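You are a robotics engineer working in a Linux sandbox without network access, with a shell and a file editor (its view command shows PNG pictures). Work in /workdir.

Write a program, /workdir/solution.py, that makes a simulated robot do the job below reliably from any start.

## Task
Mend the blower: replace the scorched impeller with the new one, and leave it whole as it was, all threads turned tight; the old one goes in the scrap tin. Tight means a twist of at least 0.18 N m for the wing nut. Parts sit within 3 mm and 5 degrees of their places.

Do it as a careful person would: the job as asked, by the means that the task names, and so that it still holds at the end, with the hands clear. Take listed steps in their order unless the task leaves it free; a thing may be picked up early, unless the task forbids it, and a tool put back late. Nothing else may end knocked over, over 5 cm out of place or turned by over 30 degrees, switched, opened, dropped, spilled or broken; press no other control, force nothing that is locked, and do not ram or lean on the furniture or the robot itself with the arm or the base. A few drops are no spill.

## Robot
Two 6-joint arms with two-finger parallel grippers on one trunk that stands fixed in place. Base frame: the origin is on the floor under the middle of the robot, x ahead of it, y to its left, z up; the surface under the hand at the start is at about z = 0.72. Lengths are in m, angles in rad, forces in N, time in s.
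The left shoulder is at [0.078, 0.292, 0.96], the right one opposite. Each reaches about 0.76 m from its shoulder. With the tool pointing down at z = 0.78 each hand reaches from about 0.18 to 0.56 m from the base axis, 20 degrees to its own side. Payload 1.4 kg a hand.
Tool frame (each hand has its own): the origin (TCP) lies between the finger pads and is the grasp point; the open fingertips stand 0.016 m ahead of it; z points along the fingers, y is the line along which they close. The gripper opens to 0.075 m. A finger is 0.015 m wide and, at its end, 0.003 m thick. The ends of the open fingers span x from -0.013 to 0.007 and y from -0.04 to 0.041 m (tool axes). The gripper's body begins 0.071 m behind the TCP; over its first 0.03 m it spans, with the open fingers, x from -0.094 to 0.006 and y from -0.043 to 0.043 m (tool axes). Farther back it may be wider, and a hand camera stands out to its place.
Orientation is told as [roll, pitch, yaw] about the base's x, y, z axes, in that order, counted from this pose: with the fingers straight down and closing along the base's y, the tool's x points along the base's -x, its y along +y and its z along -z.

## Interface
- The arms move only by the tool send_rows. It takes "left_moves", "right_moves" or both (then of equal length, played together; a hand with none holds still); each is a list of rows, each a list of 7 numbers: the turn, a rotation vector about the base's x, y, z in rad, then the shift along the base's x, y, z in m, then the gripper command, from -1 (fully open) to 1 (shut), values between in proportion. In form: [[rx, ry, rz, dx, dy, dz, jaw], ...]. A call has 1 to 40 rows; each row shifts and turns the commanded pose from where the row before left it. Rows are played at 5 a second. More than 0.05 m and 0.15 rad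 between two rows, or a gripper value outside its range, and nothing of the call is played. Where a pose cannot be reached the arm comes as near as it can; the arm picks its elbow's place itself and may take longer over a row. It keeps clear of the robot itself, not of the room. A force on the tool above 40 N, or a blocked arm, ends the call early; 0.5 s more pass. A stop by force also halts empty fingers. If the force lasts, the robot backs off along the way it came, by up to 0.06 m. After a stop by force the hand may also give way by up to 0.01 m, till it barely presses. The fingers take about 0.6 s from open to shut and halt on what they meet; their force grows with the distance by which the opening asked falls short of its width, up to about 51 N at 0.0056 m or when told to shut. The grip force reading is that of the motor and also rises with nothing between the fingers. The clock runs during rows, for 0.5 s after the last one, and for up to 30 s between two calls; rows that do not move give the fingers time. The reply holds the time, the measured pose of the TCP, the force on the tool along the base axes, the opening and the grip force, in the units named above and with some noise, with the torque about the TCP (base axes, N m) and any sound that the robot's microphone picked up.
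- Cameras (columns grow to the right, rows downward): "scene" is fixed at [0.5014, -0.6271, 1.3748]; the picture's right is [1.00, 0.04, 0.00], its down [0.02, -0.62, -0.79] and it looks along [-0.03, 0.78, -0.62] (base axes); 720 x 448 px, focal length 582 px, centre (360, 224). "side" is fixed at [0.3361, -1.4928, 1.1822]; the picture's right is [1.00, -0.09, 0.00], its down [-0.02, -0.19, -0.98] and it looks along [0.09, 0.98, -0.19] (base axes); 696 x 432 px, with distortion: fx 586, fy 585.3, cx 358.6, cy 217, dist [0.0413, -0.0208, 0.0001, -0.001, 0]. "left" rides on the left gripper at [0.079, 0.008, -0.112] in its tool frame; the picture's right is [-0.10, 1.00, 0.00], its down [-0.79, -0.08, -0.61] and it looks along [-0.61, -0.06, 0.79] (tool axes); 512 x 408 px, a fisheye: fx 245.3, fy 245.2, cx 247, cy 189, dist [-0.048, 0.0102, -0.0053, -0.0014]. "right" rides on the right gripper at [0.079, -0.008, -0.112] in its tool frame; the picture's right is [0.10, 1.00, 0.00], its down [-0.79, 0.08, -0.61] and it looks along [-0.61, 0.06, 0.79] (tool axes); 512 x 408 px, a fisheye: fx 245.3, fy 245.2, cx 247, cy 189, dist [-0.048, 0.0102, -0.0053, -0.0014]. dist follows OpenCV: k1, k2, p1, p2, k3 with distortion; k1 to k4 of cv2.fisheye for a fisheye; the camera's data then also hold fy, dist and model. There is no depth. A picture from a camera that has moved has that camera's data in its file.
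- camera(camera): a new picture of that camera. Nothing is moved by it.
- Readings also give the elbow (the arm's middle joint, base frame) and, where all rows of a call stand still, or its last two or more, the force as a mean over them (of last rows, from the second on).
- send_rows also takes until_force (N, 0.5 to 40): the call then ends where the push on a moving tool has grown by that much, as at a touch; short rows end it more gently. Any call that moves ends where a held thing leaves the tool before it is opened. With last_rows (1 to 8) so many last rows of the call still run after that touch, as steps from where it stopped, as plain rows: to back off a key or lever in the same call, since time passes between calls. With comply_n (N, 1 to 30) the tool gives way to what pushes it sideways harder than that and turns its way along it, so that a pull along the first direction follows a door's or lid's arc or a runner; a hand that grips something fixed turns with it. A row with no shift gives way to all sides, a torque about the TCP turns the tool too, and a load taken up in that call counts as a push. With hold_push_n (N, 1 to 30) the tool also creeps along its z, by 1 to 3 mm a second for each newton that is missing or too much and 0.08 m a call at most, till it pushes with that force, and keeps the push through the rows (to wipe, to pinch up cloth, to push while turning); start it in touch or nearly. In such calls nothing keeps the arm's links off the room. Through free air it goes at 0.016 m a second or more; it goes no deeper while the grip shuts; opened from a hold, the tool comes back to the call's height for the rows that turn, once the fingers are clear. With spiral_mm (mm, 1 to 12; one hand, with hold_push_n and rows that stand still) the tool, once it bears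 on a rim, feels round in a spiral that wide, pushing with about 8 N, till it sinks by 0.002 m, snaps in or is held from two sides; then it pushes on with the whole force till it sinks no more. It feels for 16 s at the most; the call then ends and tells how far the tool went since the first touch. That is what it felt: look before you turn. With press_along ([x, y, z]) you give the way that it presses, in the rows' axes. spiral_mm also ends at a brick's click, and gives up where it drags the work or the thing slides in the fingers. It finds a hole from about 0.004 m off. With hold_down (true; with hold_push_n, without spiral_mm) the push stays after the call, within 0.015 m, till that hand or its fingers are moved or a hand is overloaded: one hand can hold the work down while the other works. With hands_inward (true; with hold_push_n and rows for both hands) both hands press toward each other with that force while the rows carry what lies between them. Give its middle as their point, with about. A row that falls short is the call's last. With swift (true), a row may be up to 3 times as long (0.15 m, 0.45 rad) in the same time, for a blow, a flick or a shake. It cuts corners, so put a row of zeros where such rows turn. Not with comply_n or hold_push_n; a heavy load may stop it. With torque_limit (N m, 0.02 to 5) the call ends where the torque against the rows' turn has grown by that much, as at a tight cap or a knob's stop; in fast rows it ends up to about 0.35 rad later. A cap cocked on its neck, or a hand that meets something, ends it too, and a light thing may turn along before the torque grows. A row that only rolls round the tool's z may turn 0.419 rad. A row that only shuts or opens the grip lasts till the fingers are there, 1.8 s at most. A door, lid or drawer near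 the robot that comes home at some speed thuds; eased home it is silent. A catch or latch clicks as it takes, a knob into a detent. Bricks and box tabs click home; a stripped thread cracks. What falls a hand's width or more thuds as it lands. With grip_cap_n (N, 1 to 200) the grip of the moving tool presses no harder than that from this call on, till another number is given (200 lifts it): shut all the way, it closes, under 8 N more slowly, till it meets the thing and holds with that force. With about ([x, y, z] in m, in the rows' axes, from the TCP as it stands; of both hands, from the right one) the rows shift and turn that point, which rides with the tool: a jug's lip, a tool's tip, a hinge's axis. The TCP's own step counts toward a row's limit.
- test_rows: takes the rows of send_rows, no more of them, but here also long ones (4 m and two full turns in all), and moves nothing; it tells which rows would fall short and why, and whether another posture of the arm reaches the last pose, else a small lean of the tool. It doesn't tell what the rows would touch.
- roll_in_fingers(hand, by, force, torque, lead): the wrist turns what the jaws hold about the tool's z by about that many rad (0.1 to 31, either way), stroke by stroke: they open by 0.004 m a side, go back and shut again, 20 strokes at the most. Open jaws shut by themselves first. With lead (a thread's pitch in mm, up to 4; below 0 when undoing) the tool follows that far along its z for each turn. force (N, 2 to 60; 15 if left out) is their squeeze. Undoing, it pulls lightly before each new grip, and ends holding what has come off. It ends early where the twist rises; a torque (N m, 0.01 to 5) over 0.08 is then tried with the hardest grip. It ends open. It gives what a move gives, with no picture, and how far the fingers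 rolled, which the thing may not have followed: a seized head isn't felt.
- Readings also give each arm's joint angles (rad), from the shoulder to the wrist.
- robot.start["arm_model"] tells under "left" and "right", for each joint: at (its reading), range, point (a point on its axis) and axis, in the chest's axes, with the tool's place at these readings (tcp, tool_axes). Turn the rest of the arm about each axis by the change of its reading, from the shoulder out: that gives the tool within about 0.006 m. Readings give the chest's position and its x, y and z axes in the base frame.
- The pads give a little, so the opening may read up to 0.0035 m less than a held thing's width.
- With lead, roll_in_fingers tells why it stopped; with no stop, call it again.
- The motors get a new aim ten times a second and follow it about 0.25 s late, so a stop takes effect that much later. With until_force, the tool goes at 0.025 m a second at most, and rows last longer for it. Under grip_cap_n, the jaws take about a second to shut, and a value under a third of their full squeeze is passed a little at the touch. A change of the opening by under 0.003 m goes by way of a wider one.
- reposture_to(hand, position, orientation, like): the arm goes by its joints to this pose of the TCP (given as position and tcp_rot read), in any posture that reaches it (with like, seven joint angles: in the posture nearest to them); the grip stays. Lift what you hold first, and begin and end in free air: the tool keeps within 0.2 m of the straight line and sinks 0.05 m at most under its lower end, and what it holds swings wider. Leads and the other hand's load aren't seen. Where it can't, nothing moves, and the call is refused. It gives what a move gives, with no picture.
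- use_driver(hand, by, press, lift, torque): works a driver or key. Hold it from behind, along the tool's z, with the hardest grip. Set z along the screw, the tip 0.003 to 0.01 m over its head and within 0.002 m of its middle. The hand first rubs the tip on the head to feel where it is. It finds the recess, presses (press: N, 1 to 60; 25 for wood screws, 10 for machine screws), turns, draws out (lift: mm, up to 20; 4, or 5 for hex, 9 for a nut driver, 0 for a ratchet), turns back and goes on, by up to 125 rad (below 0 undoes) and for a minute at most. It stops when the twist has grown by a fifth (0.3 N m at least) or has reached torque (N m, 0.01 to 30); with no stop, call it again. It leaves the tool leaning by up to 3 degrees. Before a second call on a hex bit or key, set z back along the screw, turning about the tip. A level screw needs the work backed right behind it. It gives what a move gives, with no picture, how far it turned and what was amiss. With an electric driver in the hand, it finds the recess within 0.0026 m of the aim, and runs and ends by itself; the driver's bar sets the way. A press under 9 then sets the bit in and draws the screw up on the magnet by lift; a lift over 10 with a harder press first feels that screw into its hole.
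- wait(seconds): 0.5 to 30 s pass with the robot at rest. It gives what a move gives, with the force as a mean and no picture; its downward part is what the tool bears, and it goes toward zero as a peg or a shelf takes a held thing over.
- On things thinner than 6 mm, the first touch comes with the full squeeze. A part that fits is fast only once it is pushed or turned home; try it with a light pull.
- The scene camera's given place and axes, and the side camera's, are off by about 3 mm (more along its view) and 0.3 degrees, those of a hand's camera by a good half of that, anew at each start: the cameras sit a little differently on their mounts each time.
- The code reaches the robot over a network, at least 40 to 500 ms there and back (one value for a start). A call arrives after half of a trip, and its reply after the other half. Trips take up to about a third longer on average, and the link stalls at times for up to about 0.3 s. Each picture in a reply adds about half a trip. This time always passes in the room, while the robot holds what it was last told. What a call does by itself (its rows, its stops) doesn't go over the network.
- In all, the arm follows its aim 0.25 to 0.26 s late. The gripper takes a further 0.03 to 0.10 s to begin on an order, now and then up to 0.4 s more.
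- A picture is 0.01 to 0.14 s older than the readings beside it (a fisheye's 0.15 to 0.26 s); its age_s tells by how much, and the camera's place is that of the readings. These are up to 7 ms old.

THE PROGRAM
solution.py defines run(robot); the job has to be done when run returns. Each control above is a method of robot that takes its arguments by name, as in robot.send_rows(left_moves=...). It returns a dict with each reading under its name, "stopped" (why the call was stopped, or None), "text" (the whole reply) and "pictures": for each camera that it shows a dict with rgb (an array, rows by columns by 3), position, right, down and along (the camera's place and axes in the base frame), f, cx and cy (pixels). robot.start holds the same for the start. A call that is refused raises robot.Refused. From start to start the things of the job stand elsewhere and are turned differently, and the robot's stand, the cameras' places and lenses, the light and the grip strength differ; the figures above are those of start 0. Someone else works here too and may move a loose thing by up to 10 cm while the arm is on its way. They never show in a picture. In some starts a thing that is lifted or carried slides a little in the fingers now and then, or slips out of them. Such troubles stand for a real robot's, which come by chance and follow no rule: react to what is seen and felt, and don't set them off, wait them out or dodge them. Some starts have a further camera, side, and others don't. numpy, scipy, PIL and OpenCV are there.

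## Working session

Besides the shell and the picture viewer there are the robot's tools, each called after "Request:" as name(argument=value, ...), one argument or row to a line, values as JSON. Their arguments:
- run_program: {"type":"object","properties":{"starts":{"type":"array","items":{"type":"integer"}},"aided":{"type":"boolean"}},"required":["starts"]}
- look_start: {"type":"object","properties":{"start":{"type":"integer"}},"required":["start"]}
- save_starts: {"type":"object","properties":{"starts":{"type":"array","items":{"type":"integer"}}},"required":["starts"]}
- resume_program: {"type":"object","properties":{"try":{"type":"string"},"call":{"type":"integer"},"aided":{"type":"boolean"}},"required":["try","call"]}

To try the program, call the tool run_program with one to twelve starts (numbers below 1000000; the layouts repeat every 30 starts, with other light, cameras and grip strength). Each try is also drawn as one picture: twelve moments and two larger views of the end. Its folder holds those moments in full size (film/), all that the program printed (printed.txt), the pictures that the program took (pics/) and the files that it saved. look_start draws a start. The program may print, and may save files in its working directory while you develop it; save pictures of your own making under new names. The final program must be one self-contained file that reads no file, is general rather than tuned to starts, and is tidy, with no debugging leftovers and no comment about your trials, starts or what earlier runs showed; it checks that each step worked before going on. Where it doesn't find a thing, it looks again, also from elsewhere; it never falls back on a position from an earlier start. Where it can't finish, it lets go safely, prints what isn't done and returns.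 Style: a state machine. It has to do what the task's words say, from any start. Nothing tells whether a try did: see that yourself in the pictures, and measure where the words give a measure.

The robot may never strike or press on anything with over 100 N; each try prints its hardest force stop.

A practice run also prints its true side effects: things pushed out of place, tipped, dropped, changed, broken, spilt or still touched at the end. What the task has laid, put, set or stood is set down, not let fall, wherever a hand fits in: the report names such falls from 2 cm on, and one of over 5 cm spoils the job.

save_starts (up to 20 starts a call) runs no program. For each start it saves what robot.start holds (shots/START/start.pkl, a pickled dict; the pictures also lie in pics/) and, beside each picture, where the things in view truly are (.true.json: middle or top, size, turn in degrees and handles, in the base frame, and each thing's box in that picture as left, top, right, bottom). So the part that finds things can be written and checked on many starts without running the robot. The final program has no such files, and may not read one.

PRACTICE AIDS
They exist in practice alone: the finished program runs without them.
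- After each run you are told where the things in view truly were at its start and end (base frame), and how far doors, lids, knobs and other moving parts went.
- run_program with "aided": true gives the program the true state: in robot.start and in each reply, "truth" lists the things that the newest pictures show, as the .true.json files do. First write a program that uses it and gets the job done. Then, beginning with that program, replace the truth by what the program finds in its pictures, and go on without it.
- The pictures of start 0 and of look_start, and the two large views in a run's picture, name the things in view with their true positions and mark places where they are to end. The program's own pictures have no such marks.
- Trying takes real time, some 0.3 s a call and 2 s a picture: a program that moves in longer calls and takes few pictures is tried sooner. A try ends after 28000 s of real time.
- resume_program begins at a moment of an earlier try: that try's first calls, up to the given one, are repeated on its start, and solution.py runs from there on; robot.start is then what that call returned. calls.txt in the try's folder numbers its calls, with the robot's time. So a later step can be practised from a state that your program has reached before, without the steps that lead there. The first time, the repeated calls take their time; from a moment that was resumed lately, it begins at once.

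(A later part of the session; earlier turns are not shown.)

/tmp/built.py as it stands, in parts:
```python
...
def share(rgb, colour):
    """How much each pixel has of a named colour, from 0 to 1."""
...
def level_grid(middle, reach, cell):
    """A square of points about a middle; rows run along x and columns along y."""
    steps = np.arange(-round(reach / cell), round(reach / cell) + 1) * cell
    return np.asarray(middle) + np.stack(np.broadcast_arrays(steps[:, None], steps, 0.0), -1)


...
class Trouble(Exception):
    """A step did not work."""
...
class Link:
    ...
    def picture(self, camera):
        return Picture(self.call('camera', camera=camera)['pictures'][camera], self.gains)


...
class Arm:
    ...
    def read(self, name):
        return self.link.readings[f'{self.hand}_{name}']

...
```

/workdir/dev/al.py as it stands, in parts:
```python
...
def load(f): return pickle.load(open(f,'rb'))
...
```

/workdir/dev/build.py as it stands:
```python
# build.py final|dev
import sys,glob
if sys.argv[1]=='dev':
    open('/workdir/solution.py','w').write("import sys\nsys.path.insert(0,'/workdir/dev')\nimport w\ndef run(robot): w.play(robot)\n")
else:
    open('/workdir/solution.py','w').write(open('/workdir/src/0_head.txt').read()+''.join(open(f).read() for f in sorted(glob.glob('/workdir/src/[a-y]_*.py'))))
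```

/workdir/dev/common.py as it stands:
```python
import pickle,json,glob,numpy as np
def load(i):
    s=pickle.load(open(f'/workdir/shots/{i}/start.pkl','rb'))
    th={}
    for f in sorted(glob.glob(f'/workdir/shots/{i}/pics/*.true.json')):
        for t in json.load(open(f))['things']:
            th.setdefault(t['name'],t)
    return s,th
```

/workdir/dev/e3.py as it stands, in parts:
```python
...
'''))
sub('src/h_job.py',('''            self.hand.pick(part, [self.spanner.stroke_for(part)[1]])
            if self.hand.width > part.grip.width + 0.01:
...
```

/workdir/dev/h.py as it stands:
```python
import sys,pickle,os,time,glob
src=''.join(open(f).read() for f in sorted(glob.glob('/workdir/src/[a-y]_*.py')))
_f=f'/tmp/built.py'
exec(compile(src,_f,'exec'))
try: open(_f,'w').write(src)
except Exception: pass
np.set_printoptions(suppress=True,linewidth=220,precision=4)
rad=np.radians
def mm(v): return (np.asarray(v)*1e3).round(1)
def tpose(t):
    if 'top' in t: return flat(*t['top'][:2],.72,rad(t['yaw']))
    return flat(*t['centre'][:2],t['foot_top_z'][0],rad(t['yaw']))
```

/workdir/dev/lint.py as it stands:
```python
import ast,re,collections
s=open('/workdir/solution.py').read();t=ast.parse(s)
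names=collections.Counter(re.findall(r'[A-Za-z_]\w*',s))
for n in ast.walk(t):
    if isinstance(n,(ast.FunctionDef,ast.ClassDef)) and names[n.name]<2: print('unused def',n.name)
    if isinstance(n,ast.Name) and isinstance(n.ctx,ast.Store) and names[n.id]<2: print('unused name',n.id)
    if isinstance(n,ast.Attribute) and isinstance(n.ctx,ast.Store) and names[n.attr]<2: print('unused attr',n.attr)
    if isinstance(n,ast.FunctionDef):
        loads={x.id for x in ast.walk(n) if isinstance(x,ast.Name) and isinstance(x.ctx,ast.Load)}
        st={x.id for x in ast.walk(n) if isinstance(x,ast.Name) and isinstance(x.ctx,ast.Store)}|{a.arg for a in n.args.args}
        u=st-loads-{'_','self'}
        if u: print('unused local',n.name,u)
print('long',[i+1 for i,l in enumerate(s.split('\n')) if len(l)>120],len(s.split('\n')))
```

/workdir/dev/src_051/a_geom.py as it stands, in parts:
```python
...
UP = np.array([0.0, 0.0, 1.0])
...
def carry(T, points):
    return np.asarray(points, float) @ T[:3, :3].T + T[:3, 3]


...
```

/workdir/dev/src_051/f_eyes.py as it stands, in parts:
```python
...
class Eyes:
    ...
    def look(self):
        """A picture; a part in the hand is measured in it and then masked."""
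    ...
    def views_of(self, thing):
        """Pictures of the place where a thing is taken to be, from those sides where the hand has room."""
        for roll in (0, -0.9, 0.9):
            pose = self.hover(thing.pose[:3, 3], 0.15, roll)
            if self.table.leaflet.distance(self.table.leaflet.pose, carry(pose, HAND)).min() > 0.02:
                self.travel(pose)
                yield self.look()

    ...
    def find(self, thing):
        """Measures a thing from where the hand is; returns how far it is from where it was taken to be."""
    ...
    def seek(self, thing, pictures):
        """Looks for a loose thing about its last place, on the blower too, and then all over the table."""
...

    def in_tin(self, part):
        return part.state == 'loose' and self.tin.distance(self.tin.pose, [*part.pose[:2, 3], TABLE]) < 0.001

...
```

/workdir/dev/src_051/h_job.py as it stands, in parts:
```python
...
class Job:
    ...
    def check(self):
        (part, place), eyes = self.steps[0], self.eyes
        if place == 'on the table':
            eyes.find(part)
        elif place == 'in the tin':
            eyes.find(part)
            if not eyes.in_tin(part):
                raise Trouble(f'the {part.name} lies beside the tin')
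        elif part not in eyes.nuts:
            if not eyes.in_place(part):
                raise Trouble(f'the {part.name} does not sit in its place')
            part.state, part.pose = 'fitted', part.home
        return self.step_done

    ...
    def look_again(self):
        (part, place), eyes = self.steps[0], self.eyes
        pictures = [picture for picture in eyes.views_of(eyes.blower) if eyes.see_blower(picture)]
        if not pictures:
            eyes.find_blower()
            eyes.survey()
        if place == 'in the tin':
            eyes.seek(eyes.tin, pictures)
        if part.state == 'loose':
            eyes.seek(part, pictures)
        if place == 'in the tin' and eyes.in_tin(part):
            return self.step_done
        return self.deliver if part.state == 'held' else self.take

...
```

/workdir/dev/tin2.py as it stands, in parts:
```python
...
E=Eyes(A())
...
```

View /tmp/o.png

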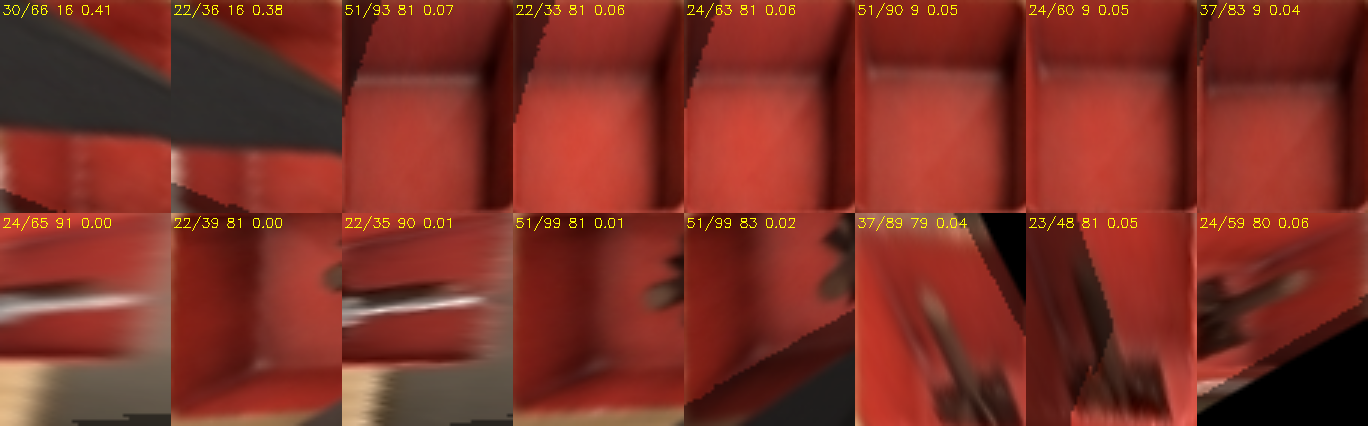

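```bash
cd /workdir/dev; cat > tin6.py <<'E'
from ov import *
O=[o for o in pickle.load(open('/tmp/tin4.pkl','rb')) if o[5].mean()>.6 and not(o[1]==16 and o[0][9:] in('66','36'))]
pos=np.array([o[2] for o in O])>0;near=np.array([o[3] for o in O])>0
def dark(r,seen,k,n):
    R=r[...,0];d=np.float32((R<k*np.percentile(R[seen],80))&seen);return cv2.blur(d,(n,n),borderType=cv2.BORDER_CONSTANT).max()
for k,n in product((.4,.45,.5),(11,15,19)):
    v=np.array([dark(o[4],o[5],k,n) for o in O])
    print(k,n,'near',np.percentile(v[near],[0,5,50]).round(2),'far+',np.percentile(v[pos&~near],[10,20,35,50]).round(2),'neg',np.percentile(v[~pos],[90,97,99,100]).round(2),[round(float(x),2) for o,x in zip(O,v) if o[0]=='051_start95' and o[2]])
E
python tin6.py
```

```text
0.4 11 near [0.88 0.94 0.98] far+ [0.33 0.86 0.95 0.99] neg [0.44 0.62 0.66 0.76] [1.0, 0.84, 0.92, 0.94, 0.95, 1.0]
0.4 15 near [0.63 0.76 0.95] far+ [0.2  0.61 0.87 0.95] neg [0.28 0.43 0.45 0.52] [0.97, 0.63, 0.6, 0.77, 0.76, 0.98]
0.4 19 near [0.47 0.57 0.93] far+ [0.12 0.47 0.71 0.89] neg [0.19 0.31 0.34 0.39] [0.96, 0.48, 0.44, 0.6, 0.58, 0.98]
0.45 11 near [0.95 0.98 1.  ] far+ [0.39 0.95 1.   1.  ] neg [0.63 0.79 0.86 0.97] [1.0, 0.93, 0.96, 1.0, 1.0, 1.0]
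0.45 15 near [0.72 0.88 0.98] far+ [0.26 0.76 0.95 0.98] neg [0.43 0.55 0.61 0.74] [0.99, 0.71, 0.62, 0.85, 0.83, 1.0]
0.45 19 near [0.55 0.71 0.96] far+ [0.2  0.62 0.84 0.96] neg [0.31 0.42 0.46 0.55] [0.98, 0.53, 0.46, 0.65, 0.64, 1.0]
0.5 11 near [0.98 0.99 1.  ] far+ [0.56 0.99 1.   1.  ] neg [0.84 0.96 1.   1.  ] [1.0, 0.95, 0.99, 1.0, 1.0, 1.0]
0.5 15 near [0.82 0.97 0.99] far+ [0.39 0.85 0.99 1.  ] neg [0.61 0.73 0.8  0.88] [1.0, 0.76, 0.65, 0.88, 0.87, 1.0]
0.5 19 near [0.66 0.81 0.98] far+ [0.3  0.67 0.9  0.98] neg [0.44 0.54 0.62 0.7 ] [0.99, 0.57, 0.48, 0.68, 0.67, 1.0]
```

```bash
cd /workdir; python - <<'E'
p='src/f_eyes.py';s=open(p).read()
s=s.replace('''    def in_tin(self, part):
''','''    def shows_full_tin(self, picture):
        """Whether a picture shows a dark patch amid the tin's red, too broad to be the shade of its wall."""
        rgb, seen = picture.from_above(carry(self.tin.pose, level_grid(0.034 * UP, 0.07, 0.002)[:, 7:-7]))
        if seen.mean() < 0.6 or share(rgb[seen], 'red').mean() < 0.4:
            return False
        dark = seen & (rgb[..., 0] < 0.4 * np.percentile(rgb[seen, 0], 80))
        return cv2.blur(np.float32(dark), (15, 15), borderType=cv2.BORDER_CONSTANT).max() > 0.6

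    def in_tin(self, part):
''');open(p,'w').write(s)
p='src/h_job.py';s=open(p).read()
s=s.replace('''            eyes.find(part)
            if not eyes.in_tin(part):
                raise Trouble(f'the {part.name} lies beside the tin')
''','''            if not eyes.shows_full_tin(eyes.look()):
                raise Trouble(f'the {part.name} is not seen in the tin')
''')
s=s.replace('''            eyes.seek(eyes.tin, pictures)
''','''            eyes.seek(eyes.tin, pictures)
            if part.state == 'loose' and any(map(eyes.shows_full_tin, eyes.views_of(eyes.tin))):
                return self.step_done
''');open(p,'w').write(s)
E
grep -n -A3 "^def carry" src/a_geom.py; cd dev; cat > tin7.py <<'E'
from tin2 import *
O=pickle.load(open('/tmp/tin4.pkl','rb'))
class P:
    def __init__(s,o): s.o=o
    def from_above(s,g): assert g.shape[:2]==s.o[5].shape;return s.o[4],s.o[5]
E.tin.pose=np.eye(4)
v=np.array([E.shows_full_tin(P(o)) for o in O]);pos=np.array([o[2] for o in O])>0;near=np.array([o[3] for o in O])>0
print('near',v[near].sum(),near.sum(),'far',v[pos&~near].sum(),(pos&~near).sum(),'neg',[o[:2] for o,x in zip(O,v) if x and not o[2]],(~pos).sum())
print(np.percentile([share(o[4][o[5]],'red').mean() for o in O if o[3]],[0,5,50]))
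E
python tin7.py
```

```text
50:def carry(T, points):
51-    return np.asarray(points, float) @ T[:3, :3].T + T[:3, 3]
52-
53-
near 64 64 far 78 113 neg [('022_start36', 16), ('030_start66', 16)] 394
[0.6207 0.6453 0.8151]
```

```bash
cd /workdir/dev; python build.py final; python lint.py; diff final_051.py ../solution.py; cat mock.py | head -80
```

```text
unused local outline {'eye'}
unused local hides {'grow', 'eye'}
unused attr __doc__
long [] 2168
1421a1422,1429
>     def shows_full_tin(self, picture):
>         """Whether a picture shows a dark patch amid the tin's red, too broad to be the shade of its wall."""
>         rgb, seen = picture.from_above(carry(self.tin.pose, level_grid(0.034 * UP, 0.07, 0.002)[:, 7:-7]))
>         if seen.mean() < 0.6 or share(rgb[seen], 'red').mean() < 0.4:
>             return False
>         dark = seen & (rgb[..., 0] < 0.4 * np.percentile(rgb[seen, 0], 80))
>         return cv2.blur(np.float32(dark), (15, 15), borderType=cv2.BORDER_CONSTANT).max() > 0.6
> 
2084,2086c2092,2093
<             eyes.find(part)
<             if not eyes.in_tin(part):
<                 raise Trouble(f'the {part.name} lies beside the tin')
---
>             if not eyes.shows_full_tin(eyes.look()):
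>                 raise Trouble(f'the {part.name} is not seen in the tin')
2126a2134,2135
>             if part.state == 'loose' and any(map(eyes.shows_full_tin, eyes.views_of(eyes.tin))):
>                 return self.step_done
# kinematic dry run
from ov import *
from common import load
import traceback
class Scene:
    def __init__(s,c,gains): s.c=c;s.rgb=np.float32(c['rgb'])[...,:3];s.rgb=s.rgb*colour_gains(s.rgb)
    def from_above(s,g):
        c=s.c;q=(g-np.array(c['position']))@np.array([c['right'],c['down'],c['along']]).T;at=q[...,:2]/np.maximum(q[...,2:],1e-3)*c['f']+[c['cx'],c['cy']]
        return sample(s.rgb,at),sample(np.ones(s.rgb.shape[:2],np.float32),at)>.99
class Rob:
    class Refused(Exception): pass
    def __init__(s,start): s.start=start
def dry(i,verbose=False):
    s,th=load(i);job=Job(Rob(s));arm,eyes,hand,sp=job.arm,job.eyes,job.hand,job.spanner
    S=dict(q=arm.joints(),w=.075,path=[],rows=0)
    B=tpose(th['blue fan cover']);B[2,3]=TABLE;LF=flat(*th['leaflet']['centre'][:2],TABLE,rad(th['leaflet']['yaw'])) if 'leaflet' in th else None
    arm.joints=lambda:S['q'];arm.read=lambda n:{'width':S['w'],'moment':[0,0,.6]}[n]
    def follow(steps,learn=False,**o):
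        if 'torque_limit' in o and job.steps[0][0].pose[2,3]<.0765: return True
        for st in steps:
            S['rows']+=1
            if np.ndim(st):
                q=arm.aim_at(st);S['jump']=max(S.get('jump',0),abs(q-S['q'])[:3].max());S['q']=q;arm.goal=st;h=eyes.held();S['path'].append((st,h and eyes.where(h),h,job.state.__name__,len(job.steps)))
            else: S['w']=st if st>0 else job.steps[0][0].grip.width
    arm.follow=follow;arm.settle=lambda g,*a:follow([g]);arm.descend=lambda g,*a:(arm.go(above(g,-.002),g),setattr(job.link,'heard','snap'),0.0)[2]
    eyes.look=lambda:None;hand.holds=lambda:True;eyes.find=lambda t:0.0;arm.calibration.feel=lambda *a:None
    def see(*a,**k): eyes.blower.pose=B;return True
    eyes.see_blower=see
    imp=th.get('impeller');T={eyes.blower:B,eyes.tin:tpose(th['scrap tin']),eyes.new:tpose(imp) if imp else flat(.3,.35,TABLE,0)}
    eyes.candidates=lambda p,t,*a:[T[t]];eyes.in_place=lambda p:True
    def cf():
        return sp.arm.pose()[2,3]>0 and job.steps[0][1]=='on the table'
    sp.comes_free=cf
    pics=[Scene(s['pictures']['scene'],1)]+[Picture(s['pictures'][k],colour_gains(np.float32(s['pictures'][k]['rgb']))) for k in('left','right')]
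    init=Table.__init__;foot=Table.leaflet_foot
    Table.__init__=lambda t,p,b:init(t,pics,b)
    if LF is not None: Table.leaflet_foot=lambda t,b:LF
    job.helper.arm.send=lambda rows,**o:None;job.helper.arm.learn=lambda m:None;job.state=job.make_room;msg=''
    import builtins;pr=builtins.print;builtins.print=lambda *a,**k:None
    try:
        while job.state: job.state=job.state()
    except Trouble as e: msg=f'{job.state.__name__} {len(job.steps)} {e} '+' '.join(x.name for x in traceback.extract_tb(e.__traceback__)[1:])
    finally: Table.__init__=init;Table.leaflet_foot=foot;builtins.print=pr
    t=eyes.table;r=[]
    if t:
        beam=Thing('b',[Box(-.033,.033,.12,.43,'x')],'',1);bp=shift(.04,0,.823)
        for th_,pose in((t.leaflet,t.leaflet.pose),(beam,bp)):
            r.append(min((th_.distance(pose,carry(p,HAND)).min(),st,n) for p,hp,h,st,n in S['path']))
            r.append(min([(th_.distance(pose,carry(hp,h.corners)).min(),st,n) for p,hp,h,st,n in S['path'] if h] or [(9,'',0)]))
    print(i,S['rows'],round(S['jump'],2),[(int(a*1e3),b[:4],c) for a,b,c in r],[tuple((p.spot[:2,3]*100).round().astype(int).tolist()) for p in eyes.parts if p.spot is not None],msg)
if __name__=='__main__':
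    for i in (map(int,sys.argv[1:]) if len(sys.argv)>1 else range(30)): dry(i)
```

```bash
cd /workdir/dev; cat src/h_job.py; sed -i 's/eyes.in_place=lambda p:True/eyes.in_place=lambda p:True;eyes.shows_full_tin=lambda p:True/' mock.py; timeout 200 python mock.py 0 5 7; cp ../solution.py final_052.py; rm -rf src_052; cp -r src src_052
```

```text
0 3305 0.21 [(51, 'take', 3), (40, 'deli', 8), (41, 'take', 5), (101, 'deli', 4)] [(32, 49), (43, 32), (35, -6), (27, 63)] 
5 3330 0.24 [(63, 'take', 5), (58, 'deli', 3), (48, 'take', 4), (66, 'deli', 3)] [(33, 26), (28, 57), (41, 5), (42, 37)] 
7 3111 0.22 [(50, 'take', 5), (10, 'deli', 8), (37, 'take', 10), (59, 'deli', 4)] [(32, 48), (42, 25), (50, 19), (33, 24)] cat: src/h_job.py: No such file or directory
cp: cannot stat 'src': No such file or directory
```

```bash
cd /workdir; ls . src; cp -r src dev/src_052; cat src/h_job.py
```

```text
.:
dev
pics
runs
shots
solution.py
src
start0

src:
0_head.txt
a_geom.py
b_vision.py
c_arm.py
d_things.py
e_table.py
f_eyes.py
g_hand.py
h_job.py


# ---------------------------------------------------------------- the job

class Job:
    """The state machine; each state is a method that returns the next one, and trouble leads to `recover`."""

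    TRIES = 7

    def __init__(self, robot):
        self.link = Link(robot)
        self.arm = Arm(self.link, 'left')
        self.eyes = eyes = Eyes(self.arm)
        self.hand = Hand(self.arm, eyes)
        self.spanner, self.helper = Spanner(self.arm, eyes, self.hand), Helper(self.link, eyes, self.hand)
        stack = [eyes.cover, eyes.guard, *eyes.nuts]
        self.steps = ([(part, 'on the table') for part in stack[::-1]] + [(eyes.old, 'in the tin')]
                      + [(part, 'on the blower') for part in [eyes.new] + stack])
        self.state, self.failures, self.prepared = self.make_room, 0, False

    def run(self):
        while self.state:
            self.advance()

    def advance(self):
        try:
            self.state = self.state()
        except (Trouble, ValueError, cv2.error) as trouble:
            print(f'Trouble: {trouble}.')
            self.failures += 1
            self.state = self.recover if self.failures < self.TRIES else self.give_up

    def make_room(self):
        self.helper.retire()
        return self.calibrate

    def calibrate(self):
        self.arm.calibration.forget()
        self.prepared, self.spanner.trim = False, 0.0
        self.eyes.find_blower()
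        self.hand.feel_cover()
        return self.survey

    def survey(self):
        self.eyes.survey()
        self.prepared = True
        return self.take

    def take(self):
        part, place = self.steps[0]
        if part not in self.eyes.nuts:
            self.hand.pick(part)
        elif part.state == 'loose':
            self.spanner.pick(part)
        elif place == 'on the table':
            self.spanner.undo(part)
        return self.deliver

    def deliver(self):
        part, place = self.steps[0]
        if part.upturned:
            self.helper.receive(part)
            return self.turn_over
        if place == 'on the table':
            self.hand.set_down(part)
        elif place == 'in the tin':
            self.hand.scrap(part)
        elif part in self.eyes.nuts:
            if part.state == 'held':
                self.spanner.start(part)
            self.spanner.tighten(part)
        else:
            self.hand.fit(part)
        return self.check

    def turn_over(self):
        part, place = self.steps[0]
        self.helper.hand_back(part)
        self.hand.set_down(part)
        return self.check if place == 'on the table' else self.take

    def check(self):
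        (part, place), eyes = self.steps[0], self.eyes
        if place == 'on the table':
            eyes.find(part)
        elif place == 'in the tin':
            if not eyes.shows_full_tin(eyes.look()):
                raise Trouble(f'the {part.name} is not seen in the tin')
        elif part not in eyes.nuts:
            if not eyes.in_place(part):
                raise Trouble(f'the {part.name} does not sit in its place')
            part.state, part.pose = 'fitted', part.home
        return self.step_done

    def step_done(self):
        (part, place), self.failures = self.steps.pop(0), 0
        print(f'Done: the {part.name} is {place}.')
        return self.take if self.steps else self.finish

    def recover(self):
        """Gets the hand clear; after repeated trouble a part is gripped anew, or the arm calibrated anew."""
        eyes, hand, part = self.eyes, self.hand, self.eyes.held()
        if self.helper.holds() and not (part and hand.holds()):
            eyes.guard.state = 'loose'
            hand.withdraw()
            return self.turn_over
        self.helper.retire()
        if part in eyes.nuts and self.spanner.stays_on(part):
            part = None
        if part and not hand.holds():
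            part.state, part.pose = 'loose', levelled(eyes.where(part))
        elif part:
            hand.rise(0.03)
            if self.failures % 2 == 0:
                hand.set_down(part)
            return self.look_again
        hand.withdraw()
        anew = not self.prepared or (self.failures == 3 and eyes.cover.state == 'fitted')
        return self.calibrate if anew else self.look_again

    def look_again(self):
        (part, place), eyes = self.steps[0], self.eyes
        pictures = [picture for picture in eyes.views_of(eyes.blower) if eyes.see_blower(picture)]
        if not pictures:
            eyes.find_blower()
            eyes.survey()
        if place == 'in the tin':
            eyes.seek(eyes.tin, pictures)
            if part.state == 'loose' and any(map(eyes.shows_full_tin, eyes.views_of(eyes.tin))):
                return self.step_done
        if part.state == 'loose':
            eyes.seek(part, pictures)
        if place == 'in the tin' and eyes.in_tin(part):
            return self.step_done
        return self.deliver if part.state == 'held' else self.take

    def give_up(self):
        part = self.eyes.held()
        if part or not self.helper.holds():
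            with suppress(Trouble):
                self.helper.retire()
        for put in (self.hand.set_down, self.hand.set_down_here):
            if part and part.state == 'held' and self.hand.holds():
                with suppress(Trouble):
                    put(part)
        with suppress(Trouble):
            self.hand.withdraw()
        for part, place in self.steps:
            print(f'Not done: the {part.name} is not {place}.')
        return self.finish

    def finish(self):
        with suppress(Trouble):
            self.arm.travel(hand_at(self.arm.base + [0.22, 0, TABLE + 0.27], 0, 0), TRAVEL + 0.03)
        with suppress(Trouble):
            if self.helper.holds():
                self.helper.put_down(self.eyes.guard)
            self.helper.retire()


def run(robot):
    Job(robot).run()
```

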